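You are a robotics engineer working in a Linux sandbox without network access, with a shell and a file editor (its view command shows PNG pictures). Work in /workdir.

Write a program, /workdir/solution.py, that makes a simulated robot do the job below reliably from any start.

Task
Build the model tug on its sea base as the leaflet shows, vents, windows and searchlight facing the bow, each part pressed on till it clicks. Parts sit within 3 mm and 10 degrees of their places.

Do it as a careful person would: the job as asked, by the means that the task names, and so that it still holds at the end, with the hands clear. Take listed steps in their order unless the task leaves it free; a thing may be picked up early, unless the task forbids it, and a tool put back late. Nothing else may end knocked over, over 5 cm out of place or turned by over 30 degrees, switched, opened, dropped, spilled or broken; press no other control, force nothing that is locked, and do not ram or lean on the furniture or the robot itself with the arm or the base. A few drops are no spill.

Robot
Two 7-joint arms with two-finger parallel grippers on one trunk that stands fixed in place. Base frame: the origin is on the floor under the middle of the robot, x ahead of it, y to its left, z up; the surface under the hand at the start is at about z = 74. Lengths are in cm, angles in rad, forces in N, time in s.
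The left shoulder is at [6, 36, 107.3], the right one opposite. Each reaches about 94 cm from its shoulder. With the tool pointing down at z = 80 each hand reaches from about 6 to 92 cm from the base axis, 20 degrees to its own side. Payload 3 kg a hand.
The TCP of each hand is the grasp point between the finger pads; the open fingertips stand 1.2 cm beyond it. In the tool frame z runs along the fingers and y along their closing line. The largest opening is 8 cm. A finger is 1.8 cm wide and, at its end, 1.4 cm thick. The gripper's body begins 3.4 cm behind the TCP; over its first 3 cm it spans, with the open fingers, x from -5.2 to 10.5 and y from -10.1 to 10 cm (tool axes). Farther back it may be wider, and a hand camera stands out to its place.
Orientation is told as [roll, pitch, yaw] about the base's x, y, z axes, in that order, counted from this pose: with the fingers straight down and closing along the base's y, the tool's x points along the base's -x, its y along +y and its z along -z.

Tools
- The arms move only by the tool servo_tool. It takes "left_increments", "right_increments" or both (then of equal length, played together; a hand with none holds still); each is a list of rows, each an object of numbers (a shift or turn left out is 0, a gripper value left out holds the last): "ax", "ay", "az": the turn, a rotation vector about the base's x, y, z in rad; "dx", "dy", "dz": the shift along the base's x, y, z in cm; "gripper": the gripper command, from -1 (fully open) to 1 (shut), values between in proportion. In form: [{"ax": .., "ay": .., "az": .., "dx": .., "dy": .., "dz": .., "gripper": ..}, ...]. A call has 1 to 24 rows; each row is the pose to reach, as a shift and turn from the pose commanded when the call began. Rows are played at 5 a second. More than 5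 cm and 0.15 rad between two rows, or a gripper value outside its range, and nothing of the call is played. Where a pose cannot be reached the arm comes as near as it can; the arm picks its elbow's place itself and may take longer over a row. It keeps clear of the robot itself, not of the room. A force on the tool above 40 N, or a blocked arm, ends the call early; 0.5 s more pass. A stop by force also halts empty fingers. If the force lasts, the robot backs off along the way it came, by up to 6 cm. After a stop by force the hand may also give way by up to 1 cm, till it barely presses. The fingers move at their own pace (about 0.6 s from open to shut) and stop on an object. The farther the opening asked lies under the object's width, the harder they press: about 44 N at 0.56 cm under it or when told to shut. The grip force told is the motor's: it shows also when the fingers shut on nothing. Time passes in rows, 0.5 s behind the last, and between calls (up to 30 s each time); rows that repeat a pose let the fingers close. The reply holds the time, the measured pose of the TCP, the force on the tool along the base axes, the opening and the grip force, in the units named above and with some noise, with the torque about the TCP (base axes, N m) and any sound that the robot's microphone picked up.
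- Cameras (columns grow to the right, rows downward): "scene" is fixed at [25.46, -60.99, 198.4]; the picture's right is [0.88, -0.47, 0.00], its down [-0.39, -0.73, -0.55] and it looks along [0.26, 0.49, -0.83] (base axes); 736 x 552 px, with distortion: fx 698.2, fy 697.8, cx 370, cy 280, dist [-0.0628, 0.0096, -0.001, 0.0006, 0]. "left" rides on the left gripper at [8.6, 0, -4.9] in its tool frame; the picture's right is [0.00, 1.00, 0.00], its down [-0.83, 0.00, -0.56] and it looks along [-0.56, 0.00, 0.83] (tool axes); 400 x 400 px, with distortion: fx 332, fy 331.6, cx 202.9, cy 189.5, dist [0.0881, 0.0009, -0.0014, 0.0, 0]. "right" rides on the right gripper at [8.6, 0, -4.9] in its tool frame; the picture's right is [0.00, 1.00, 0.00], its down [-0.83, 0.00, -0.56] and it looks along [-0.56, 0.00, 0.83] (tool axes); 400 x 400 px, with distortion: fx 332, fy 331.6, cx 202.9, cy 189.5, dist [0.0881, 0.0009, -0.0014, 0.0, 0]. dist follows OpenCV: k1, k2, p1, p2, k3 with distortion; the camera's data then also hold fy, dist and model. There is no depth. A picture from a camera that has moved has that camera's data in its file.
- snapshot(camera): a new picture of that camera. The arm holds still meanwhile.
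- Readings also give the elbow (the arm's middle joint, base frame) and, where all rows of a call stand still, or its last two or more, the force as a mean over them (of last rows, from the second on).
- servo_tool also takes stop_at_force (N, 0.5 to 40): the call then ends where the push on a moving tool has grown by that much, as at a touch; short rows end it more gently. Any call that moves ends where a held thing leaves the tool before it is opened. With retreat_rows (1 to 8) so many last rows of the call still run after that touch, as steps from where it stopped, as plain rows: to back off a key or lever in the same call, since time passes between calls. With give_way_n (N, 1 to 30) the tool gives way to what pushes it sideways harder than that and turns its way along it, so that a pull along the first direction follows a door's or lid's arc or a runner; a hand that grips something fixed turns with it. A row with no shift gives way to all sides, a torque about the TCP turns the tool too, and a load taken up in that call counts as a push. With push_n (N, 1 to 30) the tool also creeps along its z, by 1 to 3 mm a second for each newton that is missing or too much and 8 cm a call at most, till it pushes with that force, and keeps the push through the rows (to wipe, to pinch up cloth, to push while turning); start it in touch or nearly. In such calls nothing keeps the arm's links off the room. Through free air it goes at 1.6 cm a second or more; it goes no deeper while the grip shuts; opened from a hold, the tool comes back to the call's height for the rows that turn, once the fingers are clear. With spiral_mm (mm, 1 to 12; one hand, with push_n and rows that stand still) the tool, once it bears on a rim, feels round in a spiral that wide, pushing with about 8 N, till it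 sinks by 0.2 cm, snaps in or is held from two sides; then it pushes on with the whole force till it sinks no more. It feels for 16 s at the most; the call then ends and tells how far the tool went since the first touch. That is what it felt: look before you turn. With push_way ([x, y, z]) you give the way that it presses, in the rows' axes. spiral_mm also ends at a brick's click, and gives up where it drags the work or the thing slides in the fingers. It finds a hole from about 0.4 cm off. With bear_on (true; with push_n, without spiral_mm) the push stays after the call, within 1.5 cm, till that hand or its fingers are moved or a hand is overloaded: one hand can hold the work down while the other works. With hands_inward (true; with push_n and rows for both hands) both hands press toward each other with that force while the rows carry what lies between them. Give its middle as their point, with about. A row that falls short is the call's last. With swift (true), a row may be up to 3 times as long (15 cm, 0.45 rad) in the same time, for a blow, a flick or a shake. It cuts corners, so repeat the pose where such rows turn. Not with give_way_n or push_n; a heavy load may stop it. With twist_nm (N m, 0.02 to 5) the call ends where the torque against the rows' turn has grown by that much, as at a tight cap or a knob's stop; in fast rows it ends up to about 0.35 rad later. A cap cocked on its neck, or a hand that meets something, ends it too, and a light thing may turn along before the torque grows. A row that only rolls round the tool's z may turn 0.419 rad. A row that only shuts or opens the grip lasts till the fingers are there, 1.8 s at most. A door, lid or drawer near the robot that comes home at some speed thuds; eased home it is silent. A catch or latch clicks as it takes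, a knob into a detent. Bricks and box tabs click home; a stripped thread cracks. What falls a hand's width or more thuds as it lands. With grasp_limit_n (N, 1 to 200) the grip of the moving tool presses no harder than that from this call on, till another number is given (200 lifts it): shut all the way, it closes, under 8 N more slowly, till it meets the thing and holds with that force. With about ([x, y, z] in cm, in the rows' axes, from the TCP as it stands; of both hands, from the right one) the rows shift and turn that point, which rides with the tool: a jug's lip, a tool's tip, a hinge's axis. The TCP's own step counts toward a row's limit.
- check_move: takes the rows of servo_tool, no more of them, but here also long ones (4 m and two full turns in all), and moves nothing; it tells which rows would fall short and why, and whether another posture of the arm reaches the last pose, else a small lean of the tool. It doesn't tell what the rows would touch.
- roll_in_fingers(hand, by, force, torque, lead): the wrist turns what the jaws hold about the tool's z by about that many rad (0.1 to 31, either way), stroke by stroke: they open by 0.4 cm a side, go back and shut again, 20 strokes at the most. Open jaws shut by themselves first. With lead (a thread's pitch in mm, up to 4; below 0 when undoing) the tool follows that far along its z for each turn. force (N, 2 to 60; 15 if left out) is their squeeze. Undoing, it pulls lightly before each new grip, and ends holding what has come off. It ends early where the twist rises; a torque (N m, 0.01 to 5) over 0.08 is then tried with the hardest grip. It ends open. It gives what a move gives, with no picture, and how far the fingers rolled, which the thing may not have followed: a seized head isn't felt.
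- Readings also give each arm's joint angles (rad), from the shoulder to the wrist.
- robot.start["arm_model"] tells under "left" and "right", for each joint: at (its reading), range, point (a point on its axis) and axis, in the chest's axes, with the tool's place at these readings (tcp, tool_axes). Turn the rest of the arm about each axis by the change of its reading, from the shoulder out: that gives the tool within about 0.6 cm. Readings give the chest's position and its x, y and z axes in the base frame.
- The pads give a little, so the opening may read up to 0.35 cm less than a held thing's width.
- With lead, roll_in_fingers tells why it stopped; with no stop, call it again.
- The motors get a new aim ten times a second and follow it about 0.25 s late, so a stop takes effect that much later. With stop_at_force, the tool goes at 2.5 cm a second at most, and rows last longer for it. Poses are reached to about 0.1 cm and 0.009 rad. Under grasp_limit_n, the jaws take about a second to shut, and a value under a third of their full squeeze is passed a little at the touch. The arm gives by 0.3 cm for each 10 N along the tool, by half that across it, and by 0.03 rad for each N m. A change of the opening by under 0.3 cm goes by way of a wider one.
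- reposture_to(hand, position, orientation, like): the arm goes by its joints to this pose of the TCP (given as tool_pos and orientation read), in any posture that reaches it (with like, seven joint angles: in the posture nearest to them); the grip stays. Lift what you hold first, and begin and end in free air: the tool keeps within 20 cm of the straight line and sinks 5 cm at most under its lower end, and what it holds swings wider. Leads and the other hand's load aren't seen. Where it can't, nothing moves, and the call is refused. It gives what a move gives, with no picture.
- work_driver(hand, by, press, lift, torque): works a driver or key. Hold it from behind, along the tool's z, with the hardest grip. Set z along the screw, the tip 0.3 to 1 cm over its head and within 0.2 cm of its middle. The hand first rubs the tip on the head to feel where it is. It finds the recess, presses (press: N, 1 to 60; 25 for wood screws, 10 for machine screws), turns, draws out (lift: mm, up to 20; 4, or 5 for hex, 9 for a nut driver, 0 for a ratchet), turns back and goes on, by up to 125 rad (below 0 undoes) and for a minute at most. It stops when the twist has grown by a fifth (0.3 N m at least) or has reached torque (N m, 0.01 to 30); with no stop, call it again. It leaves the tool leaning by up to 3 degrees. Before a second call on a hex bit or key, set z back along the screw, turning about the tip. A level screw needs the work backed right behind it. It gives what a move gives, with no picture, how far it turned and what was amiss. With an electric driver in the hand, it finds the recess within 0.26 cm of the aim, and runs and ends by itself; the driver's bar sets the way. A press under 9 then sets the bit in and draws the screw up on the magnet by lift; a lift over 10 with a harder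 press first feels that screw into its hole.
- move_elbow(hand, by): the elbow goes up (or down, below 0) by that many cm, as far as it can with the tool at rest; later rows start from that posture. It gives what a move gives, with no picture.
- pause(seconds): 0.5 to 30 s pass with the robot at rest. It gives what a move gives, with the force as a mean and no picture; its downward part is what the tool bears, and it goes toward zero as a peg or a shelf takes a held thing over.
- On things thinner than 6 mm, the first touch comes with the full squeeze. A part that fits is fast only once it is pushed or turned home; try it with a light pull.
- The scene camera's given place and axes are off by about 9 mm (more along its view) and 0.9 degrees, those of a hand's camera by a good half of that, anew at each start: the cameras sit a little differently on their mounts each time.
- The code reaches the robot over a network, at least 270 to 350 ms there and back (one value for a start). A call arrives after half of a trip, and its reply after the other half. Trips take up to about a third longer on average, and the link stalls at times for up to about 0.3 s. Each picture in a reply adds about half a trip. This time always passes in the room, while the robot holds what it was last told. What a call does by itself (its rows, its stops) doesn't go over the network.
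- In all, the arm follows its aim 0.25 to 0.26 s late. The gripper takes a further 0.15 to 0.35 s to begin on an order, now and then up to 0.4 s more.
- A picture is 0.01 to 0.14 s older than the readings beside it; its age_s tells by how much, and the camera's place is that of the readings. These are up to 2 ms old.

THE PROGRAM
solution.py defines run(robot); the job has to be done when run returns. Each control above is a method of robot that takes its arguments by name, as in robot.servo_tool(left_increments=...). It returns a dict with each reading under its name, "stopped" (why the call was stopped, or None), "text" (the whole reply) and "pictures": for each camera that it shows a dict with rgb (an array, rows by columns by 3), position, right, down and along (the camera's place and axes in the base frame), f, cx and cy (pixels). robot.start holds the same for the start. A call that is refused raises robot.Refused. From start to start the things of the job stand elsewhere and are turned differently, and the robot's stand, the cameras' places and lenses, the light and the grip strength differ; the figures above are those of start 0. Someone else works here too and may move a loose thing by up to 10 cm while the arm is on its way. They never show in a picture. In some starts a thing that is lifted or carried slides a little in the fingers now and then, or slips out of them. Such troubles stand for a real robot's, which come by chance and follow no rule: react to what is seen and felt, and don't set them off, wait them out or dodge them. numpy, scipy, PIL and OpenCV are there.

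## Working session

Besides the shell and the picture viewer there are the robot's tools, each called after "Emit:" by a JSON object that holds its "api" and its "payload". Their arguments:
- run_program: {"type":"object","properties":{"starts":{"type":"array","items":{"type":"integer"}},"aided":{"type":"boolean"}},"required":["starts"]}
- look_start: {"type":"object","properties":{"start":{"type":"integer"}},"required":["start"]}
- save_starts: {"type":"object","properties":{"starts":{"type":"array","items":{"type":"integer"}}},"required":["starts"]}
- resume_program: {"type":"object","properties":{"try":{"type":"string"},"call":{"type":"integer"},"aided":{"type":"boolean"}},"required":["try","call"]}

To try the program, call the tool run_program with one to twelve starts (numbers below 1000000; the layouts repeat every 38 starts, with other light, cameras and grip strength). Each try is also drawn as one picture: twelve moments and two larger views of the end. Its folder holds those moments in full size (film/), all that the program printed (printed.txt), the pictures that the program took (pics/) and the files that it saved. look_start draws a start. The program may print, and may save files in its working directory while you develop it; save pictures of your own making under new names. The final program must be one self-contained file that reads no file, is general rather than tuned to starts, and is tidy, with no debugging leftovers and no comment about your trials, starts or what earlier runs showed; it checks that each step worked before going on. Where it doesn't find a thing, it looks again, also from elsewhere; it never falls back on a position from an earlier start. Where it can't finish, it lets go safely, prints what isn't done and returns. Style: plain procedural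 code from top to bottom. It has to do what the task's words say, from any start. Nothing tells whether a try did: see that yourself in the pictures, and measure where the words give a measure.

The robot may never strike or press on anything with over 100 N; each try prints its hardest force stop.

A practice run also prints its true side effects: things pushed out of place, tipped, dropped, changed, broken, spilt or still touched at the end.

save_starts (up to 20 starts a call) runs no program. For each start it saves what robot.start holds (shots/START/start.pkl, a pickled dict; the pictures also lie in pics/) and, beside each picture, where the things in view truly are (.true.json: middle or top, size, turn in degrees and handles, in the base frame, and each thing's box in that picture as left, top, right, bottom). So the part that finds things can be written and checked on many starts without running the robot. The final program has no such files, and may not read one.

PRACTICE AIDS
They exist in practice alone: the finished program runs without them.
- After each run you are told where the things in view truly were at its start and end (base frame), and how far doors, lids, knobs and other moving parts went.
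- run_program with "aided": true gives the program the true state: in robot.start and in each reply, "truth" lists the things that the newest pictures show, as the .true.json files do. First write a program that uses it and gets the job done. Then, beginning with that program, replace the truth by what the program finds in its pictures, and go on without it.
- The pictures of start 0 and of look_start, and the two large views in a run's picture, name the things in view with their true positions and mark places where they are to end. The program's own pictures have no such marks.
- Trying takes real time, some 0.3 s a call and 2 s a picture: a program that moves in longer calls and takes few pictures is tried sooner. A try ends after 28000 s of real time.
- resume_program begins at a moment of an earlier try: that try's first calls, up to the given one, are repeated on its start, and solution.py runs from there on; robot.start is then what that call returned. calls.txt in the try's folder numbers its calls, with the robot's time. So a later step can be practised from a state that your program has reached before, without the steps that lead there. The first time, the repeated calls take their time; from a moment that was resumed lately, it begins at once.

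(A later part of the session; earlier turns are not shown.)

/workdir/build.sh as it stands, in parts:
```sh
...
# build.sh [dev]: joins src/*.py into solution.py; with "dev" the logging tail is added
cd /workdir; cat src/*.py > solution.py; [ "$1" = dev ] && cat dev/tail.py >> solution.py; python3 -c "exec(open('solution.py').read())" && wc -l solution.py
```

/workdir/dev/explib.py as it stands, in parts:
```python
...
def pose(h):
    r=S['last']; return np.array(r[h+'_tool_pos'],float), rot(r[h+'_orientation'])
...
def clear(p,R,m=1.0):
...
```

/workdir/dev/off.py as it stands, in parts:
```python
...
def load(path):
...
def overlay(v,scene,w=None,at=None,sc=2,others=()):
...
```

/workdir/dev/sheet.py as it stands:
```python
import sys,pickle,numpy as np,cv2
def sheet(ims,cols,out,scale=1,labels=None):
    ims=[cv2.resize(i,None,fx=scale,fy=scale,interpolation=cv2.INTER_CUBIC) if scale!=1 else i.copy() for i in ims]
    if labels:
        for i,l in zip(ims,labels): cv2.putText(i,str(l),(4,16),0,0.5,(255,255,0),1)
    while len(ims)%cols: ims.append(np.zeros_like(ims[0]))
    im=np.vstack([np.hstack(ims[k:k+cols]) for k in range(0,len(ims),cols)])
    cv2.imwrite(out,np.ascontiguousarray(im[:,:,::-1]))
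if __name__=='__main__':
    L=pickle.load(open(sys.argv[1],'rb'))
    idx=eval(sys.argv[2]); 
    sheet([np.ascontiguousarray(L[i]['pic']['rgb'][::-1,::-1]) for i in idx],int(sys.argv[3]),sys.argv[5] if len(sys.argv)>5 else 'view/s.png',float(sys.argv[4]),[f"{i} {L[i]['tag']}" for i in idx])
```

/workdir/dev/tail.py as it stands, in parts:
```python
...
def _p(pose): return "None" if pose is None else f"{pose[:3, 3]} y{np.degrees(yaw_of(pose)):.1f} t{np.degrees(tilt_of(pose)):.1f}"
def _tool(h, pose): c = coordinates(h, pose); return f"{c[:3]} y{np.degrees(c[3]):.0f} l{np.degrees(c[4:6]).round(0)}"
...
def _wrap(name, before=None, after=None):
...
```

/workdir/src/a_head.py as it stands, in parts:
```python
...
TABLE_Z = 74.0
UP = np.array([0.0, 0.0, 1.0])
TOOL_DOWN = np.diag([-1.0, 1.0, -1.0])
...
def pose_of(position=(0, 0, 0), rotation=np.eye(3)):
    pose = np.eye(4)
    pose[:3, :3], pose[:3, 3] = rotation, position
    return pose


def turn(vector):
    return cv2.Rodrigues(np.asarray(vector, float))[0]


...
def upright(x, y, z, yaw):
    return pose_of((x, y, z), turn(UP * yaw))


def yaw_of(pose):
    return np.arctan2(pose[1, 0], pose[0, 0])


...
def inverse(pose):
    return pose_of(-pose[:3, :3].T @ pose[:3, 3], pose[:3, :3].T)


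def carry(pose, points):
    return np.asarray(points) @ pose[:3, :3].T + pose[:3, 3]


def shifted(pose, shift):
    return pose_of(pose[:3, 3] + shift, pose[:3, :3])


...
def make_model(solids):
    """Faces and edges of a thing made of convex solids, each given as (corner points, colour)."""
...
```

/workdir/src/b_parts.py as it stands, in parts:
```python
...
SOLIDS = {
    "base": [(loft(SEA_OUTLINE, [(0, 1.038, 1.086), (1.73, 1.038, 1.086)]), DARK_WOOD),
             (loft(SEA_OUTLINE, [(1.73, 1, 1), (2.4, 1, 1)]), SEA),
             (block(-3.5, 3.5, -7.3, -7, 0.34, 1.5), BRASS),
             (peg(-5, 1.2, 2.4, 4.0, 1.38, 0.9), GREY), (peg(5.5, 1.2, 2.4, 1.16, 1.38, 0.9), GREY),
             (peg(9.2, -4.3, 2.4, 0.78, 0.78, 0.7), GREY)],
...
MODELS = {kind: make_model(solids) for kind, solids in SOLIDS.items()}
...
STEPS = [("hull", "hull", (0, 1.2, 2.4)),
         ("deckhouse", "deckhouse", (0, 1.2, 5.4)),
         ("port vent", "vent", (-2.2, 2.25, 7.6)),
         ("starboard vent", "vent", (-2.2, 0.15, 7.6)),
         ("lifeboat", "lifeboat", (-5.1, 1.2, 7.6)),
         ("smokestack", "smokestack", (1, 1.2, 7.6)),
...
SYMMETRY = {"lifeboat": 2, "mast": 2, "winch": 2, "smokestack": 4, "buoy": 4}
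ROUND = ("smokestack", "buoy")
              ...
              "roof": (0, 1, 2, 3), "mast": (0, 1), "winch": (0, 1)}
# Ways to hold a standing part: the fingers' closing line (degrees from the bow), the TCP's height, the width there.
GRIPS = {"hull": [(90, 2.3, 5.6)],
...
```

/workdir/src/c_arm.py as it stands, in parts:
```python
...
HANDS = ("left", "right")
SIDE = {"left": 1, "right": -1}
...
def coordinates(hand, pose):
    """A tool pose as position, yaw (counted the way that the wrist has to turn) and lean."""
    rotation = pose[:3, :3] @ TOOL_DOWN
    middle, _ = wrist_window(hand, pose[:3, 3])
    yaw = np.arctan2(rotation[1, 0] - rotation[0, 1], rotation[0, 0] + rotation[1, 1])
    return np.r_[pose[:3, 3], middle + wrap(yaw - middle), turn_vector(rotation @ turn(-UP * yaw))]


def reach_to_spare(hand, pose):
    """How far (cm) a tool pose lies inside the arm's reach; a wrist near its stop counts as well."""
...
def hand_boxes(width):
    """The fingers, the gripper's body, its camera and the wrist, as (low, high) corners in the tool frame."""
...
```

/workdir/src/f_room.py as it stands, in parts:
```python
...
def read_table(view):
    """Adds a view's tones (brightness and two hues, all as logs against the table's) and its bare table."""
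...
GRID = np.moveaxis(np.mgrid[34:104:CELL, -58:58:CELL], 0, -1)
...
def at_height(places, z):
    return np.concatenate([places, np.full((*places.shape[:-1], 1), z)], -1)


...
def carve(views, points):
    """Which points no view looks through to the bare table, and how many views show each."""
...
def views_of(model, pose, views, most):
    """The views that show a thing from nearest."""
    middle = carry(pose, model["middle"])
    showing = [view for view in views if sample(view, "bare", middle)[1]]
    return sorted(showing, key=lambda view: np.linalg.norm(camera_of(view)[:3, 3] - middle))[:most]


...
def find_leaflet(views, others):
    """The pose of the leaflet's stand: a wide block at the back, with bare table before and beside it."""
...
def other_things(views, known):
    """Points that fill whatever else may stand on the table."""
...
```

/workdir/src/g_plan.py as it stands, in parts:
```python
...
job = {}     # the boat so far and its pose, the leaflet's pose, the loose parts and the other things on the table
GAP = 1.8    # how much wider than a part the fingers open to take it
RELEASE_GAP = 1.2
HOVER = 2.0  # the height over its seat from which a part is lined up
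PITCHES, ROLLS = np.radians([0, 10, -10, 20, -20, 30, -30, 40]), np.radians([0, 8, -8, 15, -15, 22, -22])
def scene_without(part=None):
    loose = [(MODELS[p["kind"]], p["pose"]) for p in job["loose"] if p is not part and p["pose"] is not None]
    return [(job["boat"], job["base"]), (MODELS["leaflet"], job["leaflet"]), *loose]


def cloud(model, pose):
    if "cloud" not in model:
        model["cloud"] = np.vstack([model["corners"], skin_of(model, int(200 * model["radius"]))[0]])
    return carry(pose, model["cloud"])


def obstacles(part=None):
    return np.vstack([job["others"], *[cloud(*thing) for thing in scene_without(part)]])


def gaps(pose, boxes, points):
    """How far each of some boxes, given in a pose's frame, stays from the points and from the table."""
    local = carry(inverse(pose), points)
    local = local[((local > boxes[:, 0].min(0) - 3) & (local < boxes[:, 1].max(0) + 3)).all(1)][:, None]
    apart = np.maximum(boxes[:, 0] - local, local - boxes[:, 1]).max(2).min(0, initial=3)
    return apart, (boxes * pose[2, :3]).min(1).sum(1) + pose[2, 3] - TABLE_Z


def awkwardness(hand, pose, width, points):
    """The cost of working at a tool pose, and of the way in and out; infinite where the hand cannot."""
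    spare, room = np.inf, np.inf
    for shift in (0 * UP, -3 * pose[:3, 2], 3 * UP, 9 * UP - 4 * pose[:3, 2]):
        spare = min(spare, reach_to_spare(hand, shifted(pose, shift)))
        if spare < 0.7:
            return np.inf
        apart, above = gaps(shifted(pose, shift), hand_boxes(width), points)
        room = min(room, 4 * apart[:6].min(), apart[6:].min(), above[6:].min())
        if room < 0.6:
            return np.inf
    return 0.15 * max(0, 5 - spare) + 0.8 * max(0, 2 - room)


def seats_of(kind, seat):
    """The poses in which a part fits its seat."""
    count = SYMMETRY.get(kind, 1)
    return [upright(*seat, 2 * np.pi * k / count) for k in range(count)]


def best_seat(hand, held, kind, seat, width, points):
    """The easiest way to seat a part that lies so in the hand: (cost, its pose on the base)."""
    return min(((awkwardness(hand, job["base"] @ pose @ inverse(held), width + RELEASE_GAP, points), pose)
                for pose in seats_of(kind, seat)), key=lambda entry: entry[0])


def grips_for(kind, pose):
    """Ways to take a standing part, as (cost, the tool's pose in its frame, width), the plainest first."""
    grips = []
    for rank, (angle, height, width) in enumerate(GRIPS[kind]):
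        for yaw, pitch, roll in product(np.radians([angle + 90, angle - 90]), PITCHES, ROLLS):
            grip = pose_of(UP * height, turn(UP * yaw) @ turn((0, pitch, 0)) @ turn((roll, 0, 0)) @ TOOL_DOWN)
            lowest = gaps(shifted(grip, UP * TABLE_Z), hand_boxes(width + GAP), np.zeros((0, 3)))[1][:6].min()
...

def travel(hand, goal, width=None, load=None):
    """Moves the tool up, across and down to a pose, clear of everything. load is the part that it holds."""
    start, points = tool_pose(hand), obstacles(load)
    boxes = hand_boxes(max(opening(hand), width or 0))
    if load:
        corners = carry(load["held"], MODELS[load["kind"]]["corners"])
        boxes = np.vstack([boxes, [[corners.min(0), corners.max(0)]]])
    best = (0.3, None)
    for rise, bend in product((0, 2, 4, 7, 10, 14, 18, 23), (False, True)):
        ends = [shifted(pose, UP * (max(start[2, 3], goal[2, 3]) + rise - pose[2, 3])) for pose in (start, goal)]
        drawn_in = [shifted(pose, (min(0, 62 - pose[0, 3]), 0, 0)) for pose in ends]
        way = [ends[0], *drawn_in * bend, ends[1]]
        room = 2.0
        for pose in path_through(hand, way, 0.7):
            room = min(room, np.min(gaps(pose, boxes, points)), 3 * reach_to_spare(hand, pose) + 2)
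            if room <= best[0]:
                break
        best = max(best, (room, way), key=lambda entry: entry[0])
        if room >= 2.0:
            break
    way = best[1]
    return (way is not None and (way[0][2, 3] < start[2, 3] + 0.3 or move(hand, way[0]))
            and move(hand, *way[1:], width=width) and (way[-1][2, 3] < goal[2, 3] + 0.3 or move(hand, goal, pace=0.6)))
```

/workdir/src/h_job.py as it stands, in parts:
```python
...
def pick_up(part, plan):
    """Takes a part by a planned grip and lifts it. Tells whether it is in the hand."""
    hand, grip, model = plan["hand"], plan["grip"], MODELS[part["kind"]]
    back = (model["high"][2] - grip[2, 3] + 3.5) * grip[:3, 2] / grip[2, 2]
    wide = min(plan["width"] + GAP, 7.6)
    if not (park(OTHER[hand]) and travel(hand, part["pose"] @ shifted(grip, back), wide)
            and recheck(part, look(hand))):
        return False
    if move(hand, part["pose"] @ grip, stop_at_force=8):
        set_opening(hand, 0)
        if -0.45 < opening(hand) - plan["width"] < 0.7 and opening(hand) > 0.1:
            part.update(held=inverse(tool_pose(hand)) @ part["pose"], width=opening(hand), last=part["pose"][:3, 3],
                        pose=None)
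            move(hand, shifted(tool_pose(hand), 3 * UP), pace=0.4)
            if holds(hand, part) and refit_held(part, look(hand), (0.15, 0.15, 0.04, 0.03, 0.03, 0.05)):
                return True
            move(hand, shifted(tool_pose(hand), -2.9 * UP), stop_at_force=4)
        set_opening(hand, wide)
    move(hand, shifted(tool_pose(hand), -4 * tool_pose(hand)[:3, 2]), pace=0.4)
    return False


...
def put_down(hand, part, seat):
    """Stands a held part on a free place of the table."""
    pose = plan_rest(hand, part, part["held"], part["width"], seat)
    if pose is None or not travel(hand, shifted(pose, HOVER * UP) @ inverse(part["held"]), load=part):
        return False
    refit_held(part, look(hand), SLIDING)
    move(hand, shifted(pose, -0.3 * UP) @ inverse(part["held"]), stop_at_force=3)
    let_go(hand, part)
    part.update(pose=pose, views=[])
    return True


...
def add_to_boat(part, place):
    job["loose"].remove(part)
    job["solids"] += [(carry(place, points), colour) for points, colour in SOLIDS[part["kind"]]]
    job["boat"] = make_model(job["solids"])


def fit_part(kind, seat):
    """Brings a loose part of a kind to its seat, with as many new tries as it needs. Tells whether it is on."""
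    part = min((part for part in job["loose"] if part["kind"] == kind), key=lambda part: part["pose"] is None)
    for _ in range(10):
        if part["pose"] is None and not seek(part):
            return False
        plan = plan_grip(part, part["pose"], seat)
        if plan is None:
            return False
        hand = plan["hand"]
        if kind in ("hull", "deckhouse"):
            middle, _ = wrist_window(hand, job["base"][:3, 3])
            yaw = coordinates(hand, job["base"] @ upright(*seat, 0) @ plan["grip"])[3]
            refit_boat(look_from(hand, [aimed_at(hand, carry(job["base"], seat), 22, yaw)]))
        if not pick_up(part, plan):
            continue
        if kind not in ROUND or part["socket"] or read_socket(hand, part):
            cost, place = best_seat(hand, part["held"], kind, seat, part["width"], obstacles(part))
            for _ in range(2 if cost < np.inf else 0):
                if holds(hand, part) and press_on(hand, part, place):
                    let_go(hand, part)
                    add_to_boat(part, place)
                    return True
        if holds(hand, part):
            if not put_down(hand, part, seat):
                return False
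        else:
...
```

View /workdir/tmp_others.png

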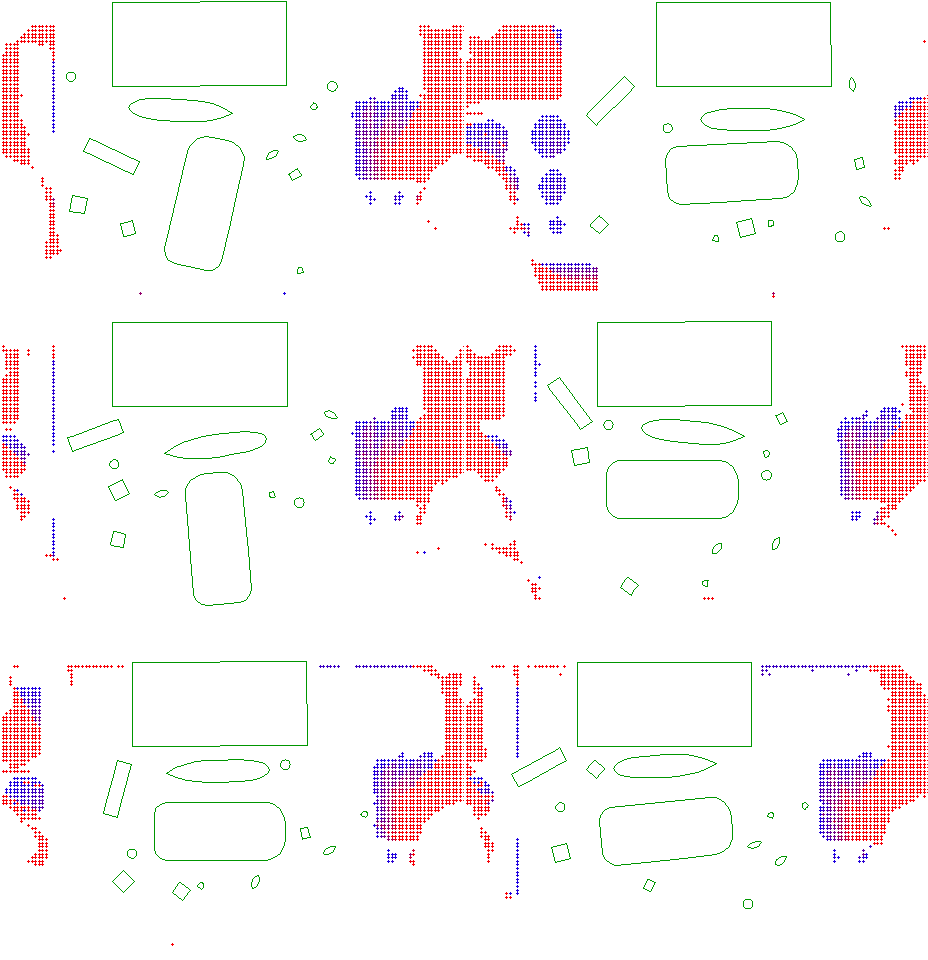

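```bash
cd /workdir && cat > dev/t6.py <<'EOF'
exec(open('dev/off.py').read())
path,kind=sys.argv[1:3]
L,T=load(path); V=[read_table(v) for v in L if v['tag'] in('start','survey','base')]
job.clear(); job.update(solids=list(SOLIDS["base"]), boat=MODELS["base"],base=[p for k,p in T if k=='base'][0],loose=[dict(kind=k,pose=p,socket=True) for k,p in T if k!='base'])
job['leaflet']=find_leaflet(V,[(job['boat'],job['base'])]); job['others']=other_things(V,scene_without())
part=[p for p in job['loose'] if p['kind']==kind][int(sys.argv[3]) if len(sys.argv)>3 else 0]; pose=part['pose']
print(pose[:3,3],np.degrees(yaw_of(pose)),job['leaflet'][:3,3])
pts=np.vstack([obstacles(part),cloud(MODELS[kind],pose)])
out=[]
for cost,grip,width in grips_for(kind,pose):
    for hand in HANDS:
        P=pose@grip; sp=[];rooms=[]
        for shift in (0 * UP, -3 * P[:3, 2], 3 * UP, 9 * UP - 4 * P[:3, 2]):
            sp.append(reach_to_spare(hand,shifted(P,shift)))
            a,b=gaps(shifted(P,shift),hand_boxes(min(width+GAP,7.6)),pts); rooms.append((a[:6].min(),a[6:].min(),b[6:].min()))
        rooms=np.array(rooms)
        out.append((min(min(sp)-0.7,4*rooms[:,0].min()-0.6,rooms[:,1:].min()-0.6),hand,np.degrees(coordinates(hand,P)[3:6]).round(),P[2,3]-74,np.round(sp,1),rooms.T.round(2).tolist()))
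out.sort(key=lambda e:-e[0])
for o in out[:8]: print(*o)
EOF
for s in 0 3 16; do OPENBLAS_NUM_THREADS=1 python3 dev/t6.py runs/009_start$s/log.pkl hull; done
```

```text
[82.4 12.9 74. ] -93.0 [88.466  8.112 74.   ]
-0.12531301675716688 left [-92. -11. -15.] 2.7604529125348023 [5.2 6.5 5.7 7.7] [[0.58, 1.06, 0.71, 3.0], [0.47, 1.92, 1.36, 3.0], [3.05, 5.9, 6.05, 15.85]]
-0.15496479518313533 left [-94.   9. -16.] 2.7604529125348023 [3.8 4.8 4.3 5.7] [[0.58, 1.06, 0.69, 3.0], [0.45, 2.01, 1.61, 3.0], [3.05, 5.9, 6.05, 15.85]]
-0.22144415834611386 left [-93.  -1. -15.] 2.6420290738248724 [4.6 5.8 5.1 6.8] [[0.58, 1.06, 0.63, 3.0], [0.38, 2.02, 1.66, 3.0], [3.29, 6.18, 6.29, 16.15]]
-0.35675348884653324 left [-96.  19. -16.] 2.7995594604502685 [2.8 3.6 3.3 4.5] [[0.55, 1.05, 0.62, 3.0], [0.24, 1.76, 1.58, 3.0], [2.72, 5.44, 5.72, 15.35]]
-0.4349767198575998 left [ 86.   9. -16.] 2.7604529125348023 [0.4 0.3 0.4 0.3] [[0.58, 1.06, 0.69, 3.0], [0.31, 2.01, 1.61, 3.0], [3.05, 5.9, 6.05, 15.85]]
-0.5177872738853723 left [-97.  28. -17.] 2.758160484901751 [1.6 2.2 2.1 3.1] [[0.55, 1.05, 0.48, 3.0], [0.08, 1.23, 1.13, 3.0], [2.32, 4.83, 5.32, 14.66]]
-0.5828898546633281 left [ 87.  -1. -15.] 2.6420290738248724 [0.1 0.1 0.1 0.1] [[0.58, 1.06, 0.63, 3.0], [0.38, 2.02, 1.66, 3.0], [3.29, 6.18, 6.29, 16.15]]
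-0.7818477509415371 left [ 88. -11. -15.] 2.7604529125348023 [-0.1 -0.  -0.1 -0. ] [[0.58, 1.06, 0.71, 3.0], [0.58, 1.92, 1.36, 3.0], [3.05, 5.9, 6.05, 15.85]]
[ 80.1 -14.1  74. ] -90.0 [ 88.413 -11.951  74.   ]
-0.05159153098119307 right [ 91. -10.  -8.] 2.299999999999997 [4.1 4.7 4.5 5.3] [[0.14, 1.03, 0.66, 3.0], [0.58, 2.05, 1.8, 3.0], [3.87, 6.8, 6.87, 16.77]]
-0.24164425694341396 right [ 91. -20.  -8.] 2.299999999999997 [2.8 3.2 3.3 3.8] [[0.15, 0.96, 0.65, 3.0], [0.36, 1.62, 1.49, 3.0], [3.45, 6.24, 6.45, 16.17]]
-0.2478066975028469 right [90. -0. -8.] 2.299999999999997 [5.1 5.9 5.5 6.6] [[0.09, 0.98, 0.69, 3.0], [0.68, 2.15, 1.92, 3.0], [4.25, 7.22, 7.25, 17.21]]
-0.29443975374512943 right [ 91. -10. -15.] 2.7604529125348023 [6.1 7.1 6.6 8. ] [[0.08, 1.0, 0.71, 3.0], [0.4, 2.62, 2.56, 3.0], [3.05, 5.9, 6.05, 15.85]]
-0.3193494025118867 right [ 93. -20. -15.] 2.7995594604502685 [4.9 5.7 5.4 6.6] [[0.09, 0.86, 0.62, 3.0], [0.28, 2.21, 2.31, 3.0], [2.72, 5.44, 5.72, 15.35]]
-0.38309741369150385 right [ 92. -30.  -8.] 2.299999999999997 [1.4 1.6 1.9 2.2] [[0.07, 0.74, 0.66, 3.0], [0.22, 1.15, 1.25, 3.0], [2.99, 5.56, 5.99, 15.42]]
-0.41542198505216843 right [ 89.  10. -15.] 2.7604529125348023 [ 7.7  9.1  8.3 10.3] [[0.05, 0.87, 0.69, 3.0], [0.3, 2.56, 2.42, 3.0], [3.05, 5.9, 6.05, 15.85]]
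-0.4610823584674989 right [ 90.  -0. -15.] 2.6420290738248724 [7.  8.2 7.5 9.3] [[0.03, 0.9, 0.63, 3.0], [0.31, 2.58, 2.48, 3.0], [3.29, 6.18, 6.29, 16.15]]
[78.5  7.7 74. ] -87.0 [83.452  7.85  74.   ]
-1.4782931119062916 right [ 92.  11. -15.] 2.7604529125348023 [0.7 2.1 1.2 3.2] [[-0.22, 0.95, 0.69, 3.0], [-0.33, 1.24, 0.85, 3.0], [3.05, 5.9, 6.05, 15.85]]
-1.4782931119062916 left [-88.  11. -15.] 2.7604529125348023 [4.9 5.8 5.4 6.6] [[-0.22, 0.95, 0.69, 3.0], [-0.33, 1.24, 0.85, 3.0], [3.05, 5.9, 6.05, 15.85]]
-1.5171339903516468 left [-86.  -9. -16.] 2.7604529125348023 [ 7.3  8.8  7.9 10. ] [[-0.23, 1.06, 0.71, 3.0], [-0.25, 1.34, 0.95, 3.0], [3.05, 5.9, 6.05, 15.85]]
-1.5688998425319576 right [ 93.   1. -15.] 2.6420290738248724 [-0.6  0.5 -0.1  1.4] [[-0.24, 1.06, 0.63, 3.0], [-0.18, 1.4, 0.99, 3.0], [3.29, 6.18, 6.29, 16.15]]
-1.5688998425319576 left [-87.   1. -15.] 2.6420290738248724 [6.3 7.4 6.8 8.4] [[-0.24, 1.06, 0.63, 3.0], [-0.18, 1.4, 0.99, 3.0], [3.29, 6.18, 6.29, 16.15]]
-1.579174258266287 right [ 90.  20. -14.] 2.7995594604502685 [1.7 3.3 2.2 4.7] [[-0.24, 1.02, 0.62, 3.0], [-0.96, 0.78, 0.83, 3.0], [1.46, 4.18, 4.46, 14.09]]
-1.579174258266287 left [-90.  20. -14.] 2.7995594604502685 [3.4 4.  3.9 4.7] [[-0.24, 1.02, 0.62, 3.0], [-0.4, 0.78, 0.83, 3.0], [2.72, 5.44, 5.72, 15.35]]
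-1.6158095646248491 left [-91.  30. -14.] 2.758160484901751 [1.7 1.9 2.1 2.6] [[-0.25, 0.79, 0.48, 3.0], [-0.73, 0.41, 0.29, 3.0], [2.32, 4.83, 5.32, 14.66]]
```

```bash
cd /workdir && cat > dev/t7.py <<'EOF'
exec(open('dev/off.py').read())
ims=[]
for path in sys.argv[1:]:
    L,T=load(path); V=[read_table(v) for v in L if v['tag'] in('start','survey','base')]
    base=[p for k,p in T if k=='base'][0]; hull=[p for k,p in T if k=='hull'][0]
    lf=find_leaflet(V,[(MODELS['base'],base)])
    vs=views_of(MODELS['hull'],hull,[read_table(v) for v in L],3)
    for v in vs: ims.append(overlay(v,[(MODELS['leaflet'],lf),(MODELS['hull'],hull)],sc=1))
sheet(ims,3,'view/s.png',1.2)
EOF
OPENBLAS_NUM_THREADS=1 python3 dev/t7.py runs/009_start{16,11}/log.pkl; ls shots/16 shots/16/pics; python3 -c "
import json;print([ (t['name'],t.get('centre')) for t in json.load(open('/workdir/shots/16/pics/000_scene.true.json'))])" 
```

```text
shots/16:
pics
start.pkl

shots/16/pics:
000_left.json
000_left.png
000_left.true.json
000_right.json
000_right.png
000_right.true.json
000_scene.json
000_scene.png
000_scene.true.jsonTraceback (most recent call last):
  File "<string>", line 2, in <module>
    import json;print([ (t['name'],t.get('centre')) for t in json.load(open('/workdir/shots/16/pics/000_scene.true.json'))])
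                         ~^^^^^^^^
TypeError: string indices must be integers, not 'str'
```

View /workdir/view/s.png

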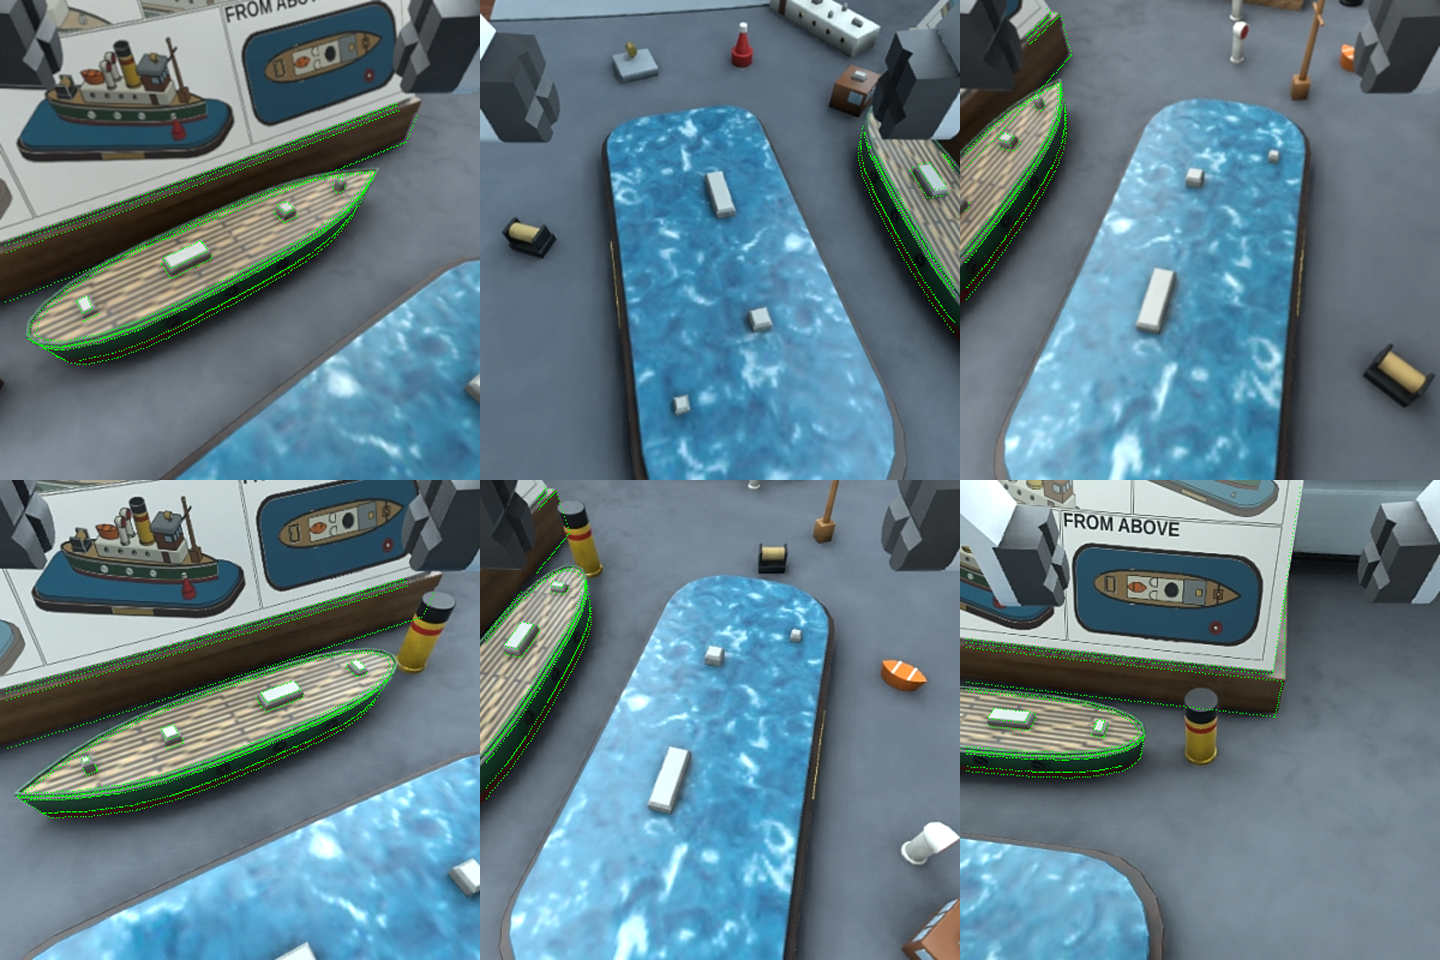

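```bash
cd /workdir && export OPENBLAS_NUM_THREADS=1; (python3 dev/t6.py runs/009_start0/log.pkl buoy | head -5; python3 dev/t6.py runs/009_start8/log.pkl deckhouse| head -5) & (python3 dev/t6.py runs/009_start11/log.pkl vent 0| head -4; python3 dev/t6.py runs/009_start11/log.pkl vent 1| head -4) > /tmp/b.txt; wait; cat /tmp/b.txt; python3 - <<'EOF'
import json,glob
K={'model hull':'hull','deckhouse':'deck','wheelhouse':'wh','wheelhouse roof':'roof','cowl vent':'vent','model smokestack':'stack','lifeboat':'life','model winch':'winch','model mast':'mast','model buoy':'buoy','model sea base':'base'}
for s in range(20):
    d=json.load(open(f'/workdir/shots/{s}/pics/000_scene.true.json'))
    ts=d if isinstance(d,list) else d.get('things')
    if ts is None: print(d.keys()); break
    print(s,' '.join(f"{K[t['name']]}({t['centre'][0]:.0f},{t['centre'][1]:.0f},{t['yaw']:.0f})" for t in ts if t['name'] in K and (t['centre'][0]>80 or K[t['name']] in('hull','base') or abs(t['centre'][1])>38)))
EOF
```

```text
[90.8 40.2 74. ] -47.0 [88.466  8.112 74.   ]
-0.7414588467665112 left [-167.    7.  -29.] 1.6392304845413292 [2.5 4.4 3.2 4.4] [[-0.04, 0.87, 0.61, 3.0], [-0.01, 0.75, 0.71, 1.5], [2.97, 5.57, 5.97, 15.44]]
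-0.9760649489514716 left [ 28.   9. -18.] 1.5854492739361916 [0.2 1.6 0.7 2.9] [[0.04, 0.93, 0.66, 3.0], [-0.38, 0.27, 0.56, 2.8], [0.78, 3.6, 3.78, 13.54]]
-1.0072528296190844 left [-152.   14.  -26.] 1.6392304845413292 [1.9 3.8 2.6 5.7] [[0.32, 1.15, 0.6, 3.0], [-0.41, -0.18, -0.4, 1.44], [2.97, 5.57, 5.97, 15.44]]
-1.0169238978465538 left [-167.    9.  -39.] 1.64776218046066 [3.5 4.4 4.3 4.4] [[-0.04, 0.78, 0.66, 3.0], [-0.42, 0.85, 0.71, 2.81], [1.76, 4.06, 4.76, 13.83]]
[89.1 31.5 74. ] -143.0 [88.501  2.903 74.   ]
-1.2321569812443287 left [ 36.  -0. -13.] 2.0419191048382146 [0.6 1.8 1.1 2.7] [[0.64, 1.18, 1.12, 3.0], [-0.63, -0.23, -0.46, 3.0], [2.88, 5.81, 5.88, 15.78]]
-1.2321569812443287 left [-144.   -0.  -13.] 2.0419191048382146 [0.6 1.8 1.1 2.7] [[0.64, 1.18, 1.12, 3.0], [-0.63, -0.23, -0.46, 3.0], [3.61, 6.54, 6.61, 16.51]]
-1.662430081470494 left [ 36.   5. -21.] 2.113942481083015 [2.5 4.1 3.1 5.5] [[0.63, 1.05, 1.04, 3.0], [-1.06, -0.11, -0.46, 3.0], [1.04, 3.84, 4.04, 13.77]]
-1.662430081470494 left [-144.    5.  -21.] 2.113942481083015 [2.5 4.1 3.1 5.5] [[0.63, 1.05, 1.04, 3.0], [-1.06, -0.11, -0.46, 3.0], [3.26, 6.05, 6.26, 15.98]]
[ 66.5 -33.2  74. ] 147.0 [83.415  3.035 74.   ]
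-0.6825239962663517 right [141. -35. -11.] 3.0999999999999943 [ 9.8 10.1  9.8 10.2] [[0.18, 1.09, 0.37, 3.0], [-0.08, 1.21, 0.48, 3.0], [1.52, 3.93, 4.52, 13.73]]
-1.029903143783209 right [143. -29. -16.] 3.0999999999999943 [9.5 9.7 9.5 9.8] [[0.18, 1.04, 0.33, 3.0], [-0.34, 0.63, -0.43, 2.19], [2.66, 5.17, 5.66, 15.0]]
-1.0567826316972302 right [143. -29.  -4.] 3.0999999999999943 [9.5 9.7 9.5 9.8] [[0.15, 1.14, 0.38, 3.0], [-0.46, 0.51, -0.44, 3.0], [1.79, 4.4, 4.79, 14.27]]
[48.6  7.7 74. ] 135.0 [83.415  3.035 74.   ]
2.141293114229856 left [-46.  20.   8.] 3.0999999999999943 [20.5 20.4 20.5 20.3] [[0.79, 1.27, 0.97, 3.0], [2.74, 3.0, 3.0, 3.0], [4.25, 7.04, 7.25, 16.97]]
2.1192430514118454 left [-45.   7.   7.] 3.0999999999999943 [20.3 20.2 20.3 20.2] [[0.86, 1.25, 1.21, 3.0], [2.72, 3.0, 3.0, 3.0], [6.1, 9.06, 9.1, 19.04]]
2.1104103878255698 left [-46.  13.   1.] 3.0999999999999943 [20.4 20.3 20.4 20.2] [[0.78, 1.24, 1.07, 3.0], [2.71, 3.0, 3.0, 3.0], [4.67, 7.6, 7.67, 17.57]]
0 base(59,7,-13) hull(82,13,-93) roof(59,38,-99) vent(83,-21,55) stack(88,-25,-112) buoy(91,40,-47)
1 base(49,-12,-89) hull(77,-6,-93) vent(72,-42,99) stack(62,-39,-169)
2 base(62,-2,-90) hull(76,4,-79) buoy(82,28,0)
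3 base(67,-9,-87) hull(80,-14,-90) deck(85,21,-45) life(89,-39,-172) winch(69,-41,-77) mast(60,-42,-38)
4 base(54,-2,-60) hull(76,-3,-90) mast(92,-24,138) buoy(81,25,80)
5 base(55,4,5) hull(78,4,98) deck(81,34,-70) winch(81,-21,-145) mast(86,-25,152)
6 base(50,4,147) hull(75,10,-92) buoy(82,29,98)
7 base(50,-1,171) hull(76,-6,-91) vent(82,-12,87) buoy(80,14,-162)
8 base(68,6,-90) hull(82,1,-95) deck(89,32,-143) winch(85,-21,117) buoy(84,22,-135)
9 base(62,9,-90) hull(76,2,-80) deck(64,40,-110)
10 base(62,3,-87) hull(75,0,-87) vent(84,-24,128)
11 base(62,3,-90) hull(77,4,92)
12 base(49,3,-7) hull(76,5,-89) deck(83,38,-169) wh(65,44,144)
13 base(55,5,-164) hull(78,3,-88) mast(80,-25,85) buoy(86,32,111)
14 base(58,15,-9) hull(82,20,-94) deck(89,44,-118) roof(77,40,-6)
15 base(62,12,-94) hull(78,11,-90) mast(86,-20,-55)
16 base(62,7,-84) hull(78,8,-87) deck(78,39,119)
17 base(52,8,19) hull(80,12,107) roof(87,38,-144) stack(80,-16,45)
18 base(52,13,79) hull(78,13,-84) deck(77,42,114)
19 base(57,7,-171) hull(81,1,-87) vent(85,-27,114) stack(81,-24,-180)
```

```bash
cd /workdir && python3 - <<'EOF'
import re
p='src/b_parts.py'; s=open(p).read()
i=s.index('# Ways to hold a standing part')
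s=s[:i]+'''# Ways to hold a standing part: the fingers' closing line (degrees from the bow), the TCP's x and z, the part's width
# there, the height of what lies under the fingertips, and how much less the grip is liked.
GRIPS = {"hull": [(90, 0, 2.3, 5.6, 0, 0), (0, -3.5, 4.3, 2.85, 3.0, 0.5)],
         "deckhouse": [*[(90, x, 1.6, 3.55, 0, 0.4 * abs(x)) for x in (0, -2, 2, -4, 4)], (0, 1, 3.5, 0.89, 2.2, 2.5)],
         "vent": [(0, 0, 3.1, 1.35, 0, 0), (90, 0, 3.1, 1.4, 0, 1),
                  *[(angle, 0, 3.1, 1.7, 0, 5) for angle in (30, 60, 120, 150)]],
         "lifeboat": [(90, 0, 1.45, 1.55, 0, 0), (0, 0, 1.45, 3.4, 0, 2)],
         "smokestack": [(angle, 0, 5.1, 2.25, 0, 0) for angle in range(0, 180, 15)],
         "wheelhouse": [(90, 0, 2.0, 3.35, 0, 0), (0, 0, 2.0, 3.15, 0, 1)],
         "roof": [(90, 0, 1.35, 3.92, 0, 0), (0, 0, 1.35, 3.8, 0, 1)],
         "mast": [(0, 0, 7.4, 0.5, 0, 0), (90, 0, 9.0, 0.5, 0, 2)],
         "winch": [(90, 0, 1.6, 2.57, 0, 0), (0, 0, 1.5, 1.9, 0, 1.5)],
         "buoy": [(angle, 0, 1.35, 2.3, 0, 0) for angle in range(0, 180, 15)]}
'''
open(p,'w').write(s)

p='src/g_plan.py'; s=open(p).read()
i=s.index('def gaps('); j=s.index('def travel(')
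s=s[:i]+'''def gaps(pose, boxes, points):
    """How far each of some boxes, given in a pose's frame, stays from the points and from the table."""
    local = pose[:3, :3].T @ (points - pose[:3, 3]).T
    for axis in (2, 0, 1):
        local = local[:, (local[axis] > boxes[:, 0, axis].min() - 2) & (local[axis] < boxes[:, 1, axis].max() + 2)]
    x, y, z = (np.maximum(boxes[:, :1, axis] - local[axis], local[axis] - boxes[:, 1:, axis]) for axis in range(3))
    return (np.maximum(np.maximum(x, y), z).min(1, initial=2),
            (boxes * pose[2, :3]).min(1).sum(1) + pose[2, 3] - TABLE_Z)


def awkwardness(hand, pose, width, points):
    """The cost of working at a tool pose, and of the way in and out; infinite where the hand cannot."""
    spare, room, boxes = np.inf, np.inf, hand_boxes(width)
    for shift in (0 * UP, -3 * pose[:3, 2], 3 * UP, 9 * UP - 4 * pose[:3, 2]):
        spare = min(spare, reach_to_spare(hand, shifted(pose, shift)))
        if spare < 0.3:
            return np.inf
        apart, above = gaps(shifted(pose, shift), boxes, points)
        room = min(room, apart[:6].min() * 1.5 + 0.6, apart[6:].min(), above[6:].min())
        if room < -0.5:
            return np.inf
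    return 0.1 * max(0, 4 - spare) + max(0, 1.5 - spare) + 0.6 * max(0, 1.5 - room) + 8 * max(0, 0.6 - room)


def near(points, place, radius=32):
    return points[np.linalg.norm(points[:, :2] - place[:2], axis=1) < radius]


def seats_of(kind, seat):
    """The poses in which a part fits its seat."""
    count = SYMMETRY.get(kind, 1)
    return [upright(*seat, 2 * np.pi * k / count) for k in range(count)]


def best_seat(hand, held, kind, seat, width, points):
    """The easiest way to seat a part that lies so in the hand: (cost, its pose on the base)."""
    return min(((awkwardness(hand, job["base"] @ pose @ inverse(held), width + RELEASE_GAP, points), pose)
                for pose in seats_of(kind, seat)), key=lambda entry: entry[0])


def grips_for(kind):
    """Ways to take a standing part, as (cost, the tool's pose in its frame, width), the plainest first."""
    grips = []
    for (angle, x, z, width, floor, dislike), side, pitch, roll in product(GRIPS[kind], (90, -90), PITCHES, ROLLS):
        rotation = turn(UP * np.radians(angle + side)) @ turn((0, pitch, 0)) @ turn((roll, 0, 0)) @ TOOL_DOWN
        raised = max(0, floor + 0.1 - z - (hand_boxes(width + GAP)[:6] * rotation[2]).min(1).sum(1).min())
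        if raised < (0.25 if floor else 0.7 if width > 3.5 else 0.45):
            cost = dislike + 2 * abs(pitch) + (4 if kind == "hull" else 12) * abs(roll) + (floor > 0) * 8 * raised
            grips.append((cost, pose_of((x, 0, z + raised), rotation), width))
    return sorted(grips, key=lambda entry: entry[0])


def plan_grip(part, seat):
    """The best way to take a part where it stands: its hand, grip and width."""
    kind, pose, points, best = part["kind"], part["pose"], obstacles(part), dict(cost=np.inf)
    around = near(np.vstack([points, cloud(MODELS[kind], pose)]), pose[:3, 3])
    at_seat = near(points, carry(job["base"], seat))
    for (cost, grip, width), hand in product(grips_for(kind), HANDS):
        cost += 0.01 * abs(pose[1, 3] - 36 * SIDE[hand])
        if cost < best["cost"]:
            cost += awkwardness(hand, pose @ grip, width + GAP, around)
        if cost < best["cost"] and (kind not in ROUND or part["socket"]):
            cost += min(best_seat(hand, inverse(grip), kind, seat, width, at_seat)[0], REGRIP)
        if cost < best["cost"]:
            best = dict(cost=cost, hand=hand, grip=grip, width=width)
    return best if best["cost"] < np.inf else None


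def plan_rest(hand, part, seat):
    """A free place on the table where a held part can be put down and taken again the right way."""
    kind, points, suited, best = part["kind"], obstacles(part), [], (np.inf, None)
    at_seat = near(points, carry(job["base"], seat))
    for (cost, grip, width), taker in product(grips_for(kind), HANDS):
        if len(suited) < 8 or cost < suited[-1][0]:
            cost += min(best_seat(taker, inverse(grip), kind, seat, width, at_seat)[0], 20)
            suited = sorted([*suited, (cost, taker, grip, width)], key=lambda entry: entry[0])[:8]
    places = GRID[::8, ::8][job["bare"][::8, ::8]]
    room = cKDTree(points[:, :2]).query(places)[0] - np.hypot(*MODELS[kind]["high"][:2])
    merit = np.minimum(room, 9) - 0.15 * np.linalg.norm(places - (54, 8 * SIDE[hand]), axis=1) - 100 * (room < 1.5)
    while merit.max() > -50 and best[0] > suited[0][0] + 1:
        place = places[merit.argmax()]
        around = near(points, place)
        for yaw in np.arange(12) * np.pi / 6:
            pose = upright(*place, TABLE_Z, yaw)
            cost = awkwardness(hand, pose @ inverse(part["held"]), part["width"] + RELEASE_GAP, around)
            if cost < best[0]:
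                cost += min(more + awkwardness(taker, pose @ grip, width + GAP, around)
                            for more, taker, grip, width in suited)
                best = min(best, (cost, pose), key=lambda entry: entry[0])
        merit[np.linalg.norm(places - place, axis=1) < 10] = -100
    return best[1]


'''+s[j:]
s=s.replace("GAP = 1.8    # how much wider than a part the fingers open to take it\nRELEASE_GAP = 1.2\nHOVER = 2.0  #","GAP = 1.6    # how much wider than a part the fingers open to take it\nRELEASE_GAP = 1.0\nREGRIP = 4   # the cost of putting a part down to take it anew\nHOVER = 2.0  #")
open(p,'w').write(s)

p='src/h_job.py'; s=open(p).read()
s=s.replace('plan_rest(hand, part, part["held"], part["width"], seat)','plan_rest(hand, part, seat)').replace('plan_grip(part, part["pose"], seat)','plan_grip(part, seat)')
s=s.replace('wide = min(plan["width"] + GAP, 7.6)','wide = plan["width"] + GAP')
s=s.replace('job["loose"].remove(part)','job["loose"] = [other for other in job["loose"] if other is not part]')
s=s.replace('for _ in range(2 if cost < np.inf else 0):','for _ in range(2 if cost < REGRIP + attempt else 0):').replace("    for _ in range(10):\n        if part[\"pose\"] is None and not seek","    for attempt in range(10):\n        if part[\"pose\"] is None and not seek")
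open(p,'w').write(s)
p='dev/tail.py'; s=open(p).read()
s=re.sub(r'_wrap\("plan_grip".*\n','''_wrap("plan_grip", after=lambda o, part, seat: o and f"{_p(part['pose'])} {o['hand']} cost {o['cost']:.1f} w{o['width']} {_tool(o['hand'], part['pose'] @ o['grip'])}")\n''',s)
open(p,'w').write(s)
EOF
cat > dev/t4.py <<'EOF'
exec(open('dev/off.py').read())
for path in sys.argv[1:]:
    L,T=load(path); V=[read_table(v) for v in L if v['tag'] in('start','survey','base')]
    job.clear(); job.update(solids=list(SOLIDS["base"]), boat=MODELS["base"],base=[p for k,p in T if k=='base'][0],loose=[dict(kind=k,pose=p,socket=False) for k,p in T if k!='base'])
    job['leaflet']=find_leaflet(V,[(job['boat'],job['base'])]); job['others']=other_things(V,scene_without())
    taken, seen = carve(V, at_height(GRID, TABLE_Z + 0.6)); job["bare"] = cv2.erode((~taken & (seen > 1)).astype(np.uint8), np.ones((15, 15))) > 0
    print(path,job['leaflet'][:2,3],len(job['others']))
    for name,kind,seat in STEPS:
        part=[p for p in job['loose'] if p['kind']==kind][0]
        for k in range(3):
            t=time.time(); o=plan_grip(part,seat)
            if o is None: print('  ',name,'NONE',part['pose'][:2,3]); break
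            part.update(socket=True,held=inverse(o['grip']),width=o['width'])
            sc=best_seat(o['hand'],part['held'],kind,seat,o['width'],obstacles(part))[0]
            c=coordinates(o['hand'],part['pose']@o['grip'])
            if o['cost']>1.3 or sc>REGRIP or k: print('  ',name,part['pose'][:2,3].round(),o['hand'],round(o['cost'],1),'seat',round(sc,1),o['width'],np.degrees(c[3:6]).round(),round(time.time()-t,1),'s')
            if sc<REGRIP: break
            r=plan_rest(o['hand'],part,seat); print('     rest',r if r is None else r[:2,3],round(time.time()-t,1),'s')
            if r is None: break
            part['pose']=r
        job['loose']=[p for p in job['loose'] if p is not part]; job["solids"] += [(carry(upright(*seat,0), points), colour) for points, colour in SOLIDS[kind]]; job["boat"] = make_model(job["solids"])
EOF
export OPENBLAS_NUM_THREADS=1; python3 dev/t4.py runs/009_start{0,3,5}/log.pkl > /tmp/a.txt 2>&1 & python3 dev/t4.py runs/009_start{8,11,16}/log.pkl > /tmp/b.txt 2>&1; wait; cat /tmp/a.txt /tmp/b.txt
```

```text
runs/009_start0/log.pkl [88.466  8.112] 16387
   hull [82. 13.] left 3.8 seat 0.0 2.85 [-183.   -1.  -20.] 1.1 s
   port vent [ 83. -21.] right 1.4 seat 0.1 1.35 [145. -11. -16.] 0.8 s
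   starboard vent [ 42. -17.] right 1.6 seat 0.1 1.35 [-74.   0.   0.] 1.1 s
   buoy [91. 40.] left 4.3 seat 4.0 2.3 [ 13.   4. -19.] 1.9 s
     rest None 7.0 s
runs/009_start3/log.pkl [ 88.413 -11.951] 14800
   hull [ 80. -14.] right 1.4 seat 0.0 2.85 [0. 0. 0.] 0.1 s
   deckhouse [85. 21.] left 1.5 seat 0.3 3.55 [-45.  -7.  -7.] 0.5 s
   lifeboat [ 89. -39.] right 2.5 seat 0.4 1.55 [188.   3. -20.] 0.9 s
   wheelhouse [54. 24.] right 1.6 seat 0.4 3.35 [228.   0.   0.] 1.0 s
   roof [ 53. -12.] right 1.5 seat 0.0 3.92 [-75.   0.   0.] 1.1 s
   mast [ 60. -42.] right 1.8 seat 0.2 0.5 [ 52. -32.  25.] 1.2 s
   winch [ 69. -41.] right 2.1 seat 0.7 2.57 [103. -29.  -7.] 1.2 s
   buoy [78.  7.] left 0.8 seat inf 2.3 [-3.  0.  0.] 1.7 s
     rest None 6.0 s
runs/009_start5/log.pkl [88.383  7.983] 14928
   port vent [ 75. -25.] right 4.6 seat 0.0 1.4 [145. -28. -29.] 1.3 s
   mast [ 86. -25.] right 3.0 seat 0.0 0.5 [-28.  -5.  -9.] 1.4 s
   buoy [74. 29.] left 0.4 seat inf 2.3 [-125.    0.    0.] 1.8 s
     rest None 6.8 s
runs/009_start8/log.pkl [88.501  2.903] 15358
   hull [82.  1.] left 3.6 seat 0.4 5.6 [-95.  -1. -15.] 1.0 s
   deckhouse [89. 32.] left 5.9 seat 0.0 0.89 [-53. -16. -12.] 0.8 s
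   starboard vent [44. -2.] left 3.8 seat 0.1 1.35 [-182.    1.   20.] 1.0 s
   winch [ 85. -21.] right 6.3 seat inf 1.9 [27.  5. -9.] 1.2 s
     rest [ 50.8 -12.4] 1.6 s
   winch [ 51. -12.] left 0.7 seat 0.2 2.57 [-90.   0.   0.] 0.1 s
   buoy [84. 22.] left 0.8 seat inf 2.3 [-30.  -5.  -9.] 1.6 s
     rest None 6.3 s
runs/009_start11/log.pkl [83.415  3.035] 13070
   hull [77.  4.] left 2.8 seat 0.0 2.85 [2. 0. 0.] 0.3 s
   port vent [ 66. -33.] right 7.1 seat 0.0 1.7 [-63. -18.  -9.] 1.7 s
   buoy [57. 25.] left 0.4 seat inf 2.3 [32.  0.  0.] 1.4 s
     rest None 6.5 s
runs/009_start16/log.pkl [83.452  7.85 ] 14834
   deckhouse [78. 39.] left 3.0 seat 0.0 0.89 [-151.    0.    0.] 0.8 s
   port vent [ 66. -19.] left 2.4 seat 0.0 1.4 [-205.   -4.   -9.] 0.7 s
   starboard vent [ 69. -27.] right 4.9 seat 0.2 1.35 [136. -31. -12.] 1.0 s
   lifeboat [ 55. -21.] right 4.6 seat 0.6 1.55 [-54.   8.   6.] 1.1 s
   roof [57. 34.] left 4.3 seat inf 3.92 [-76.   0.   0.] 1.3 s
     rest [43.6 -0.4] 1.5 s
   roof [44. -0.] right 0.4 seat 0.0 3.92 [180.   0.   0.] 0.1 s
   buoy [68. 34.] left 0.3 seat inf 2.3 [-52.   0.   0.] 1.5 s
     rest None 7.0 s
```

```bash
cd /workdir && cat > dev/t8.py <<'EOF'
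exec(open('dev/off.py').read())
path=sys.argv[1]
L,T=load(path); V=[read_table(v) for v in L if v['tag'] in('start','survey','base')]
job.clear(); job.update(solids=list(SOLIDS["base"]), boat=MODELS["base"],base=[p for k,p in T if k=='base'][0],loose=[dict(kind=k,pose=p,socket=True) for k,p in T if k=='buoy'])
job['leaflet']=find_leaflet(V,[(job['boat'],job['base'])]); job['others']=other_things(V,scene_without()+[(MODELS[k],p) for k,p in T])
for name,kind,seat in STEPS[:-1]:
    job["solids"] += [(carry(upright(*seat,0), points), colour) for points, colour in SOLIDS[kind]]; job["boat"] = make_model(job["solids"])
taken, seen = carve(V, at_height(GRID, TABLE_Z + 0.6)); job["bare"] = cv2.erode((~taken & (seen > 1)).astype(np.uint8), np.ones((15, 15))) > 0
part=job['loose'][0]; seat=STEPS[-1][2]; pts=obstacles(part)
out=[]
for cost,grip,width in grips_for('buoy'):
    for hand in HANDS:
        c,pl=best_seat(hand,inverse(grip),'buoy',seat,width,pts)
        if c<np.inf: out.append((round(c+cost,2),round(c,2),hand,np.degrees(coordinates(hand,job['base']@pl@grip)[3:6]).round()))
out.sort(key=lambda e:e[0]); print(len(out),np.degrees(yaw_of(job['base'])))
for o in out[:6]: print(o)
part.update(held=inverse(grips_for('buoy')[0][1]),width=2.3)
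print(plan_rest('left',part,seat))
EOF
python3 dev/t8.py runs/009_start5/log.pkl
```

```text
112 5.0
(np.float64(1.46), np.float64(0.41), 'right', array([140.,  19.,  23.]))
(np.float64(1.46), np.float64(0.41), 'right', array([140.,  19.,  23.]))
(np.float64(1.46), np.float64(0.41), 'right', array([140.,  19.,  23.]))
(np.float64(1.46), np.float64(0.41), 'right', array([140.,  19.,  23.]))
(np.float64(1.47), np.float64(0.42), 'right', array([125.,  25.,  17.]))
(np.float64(1.47), np.float64(0.42), 'right', array([125.,  25.,  17.]))
None
```

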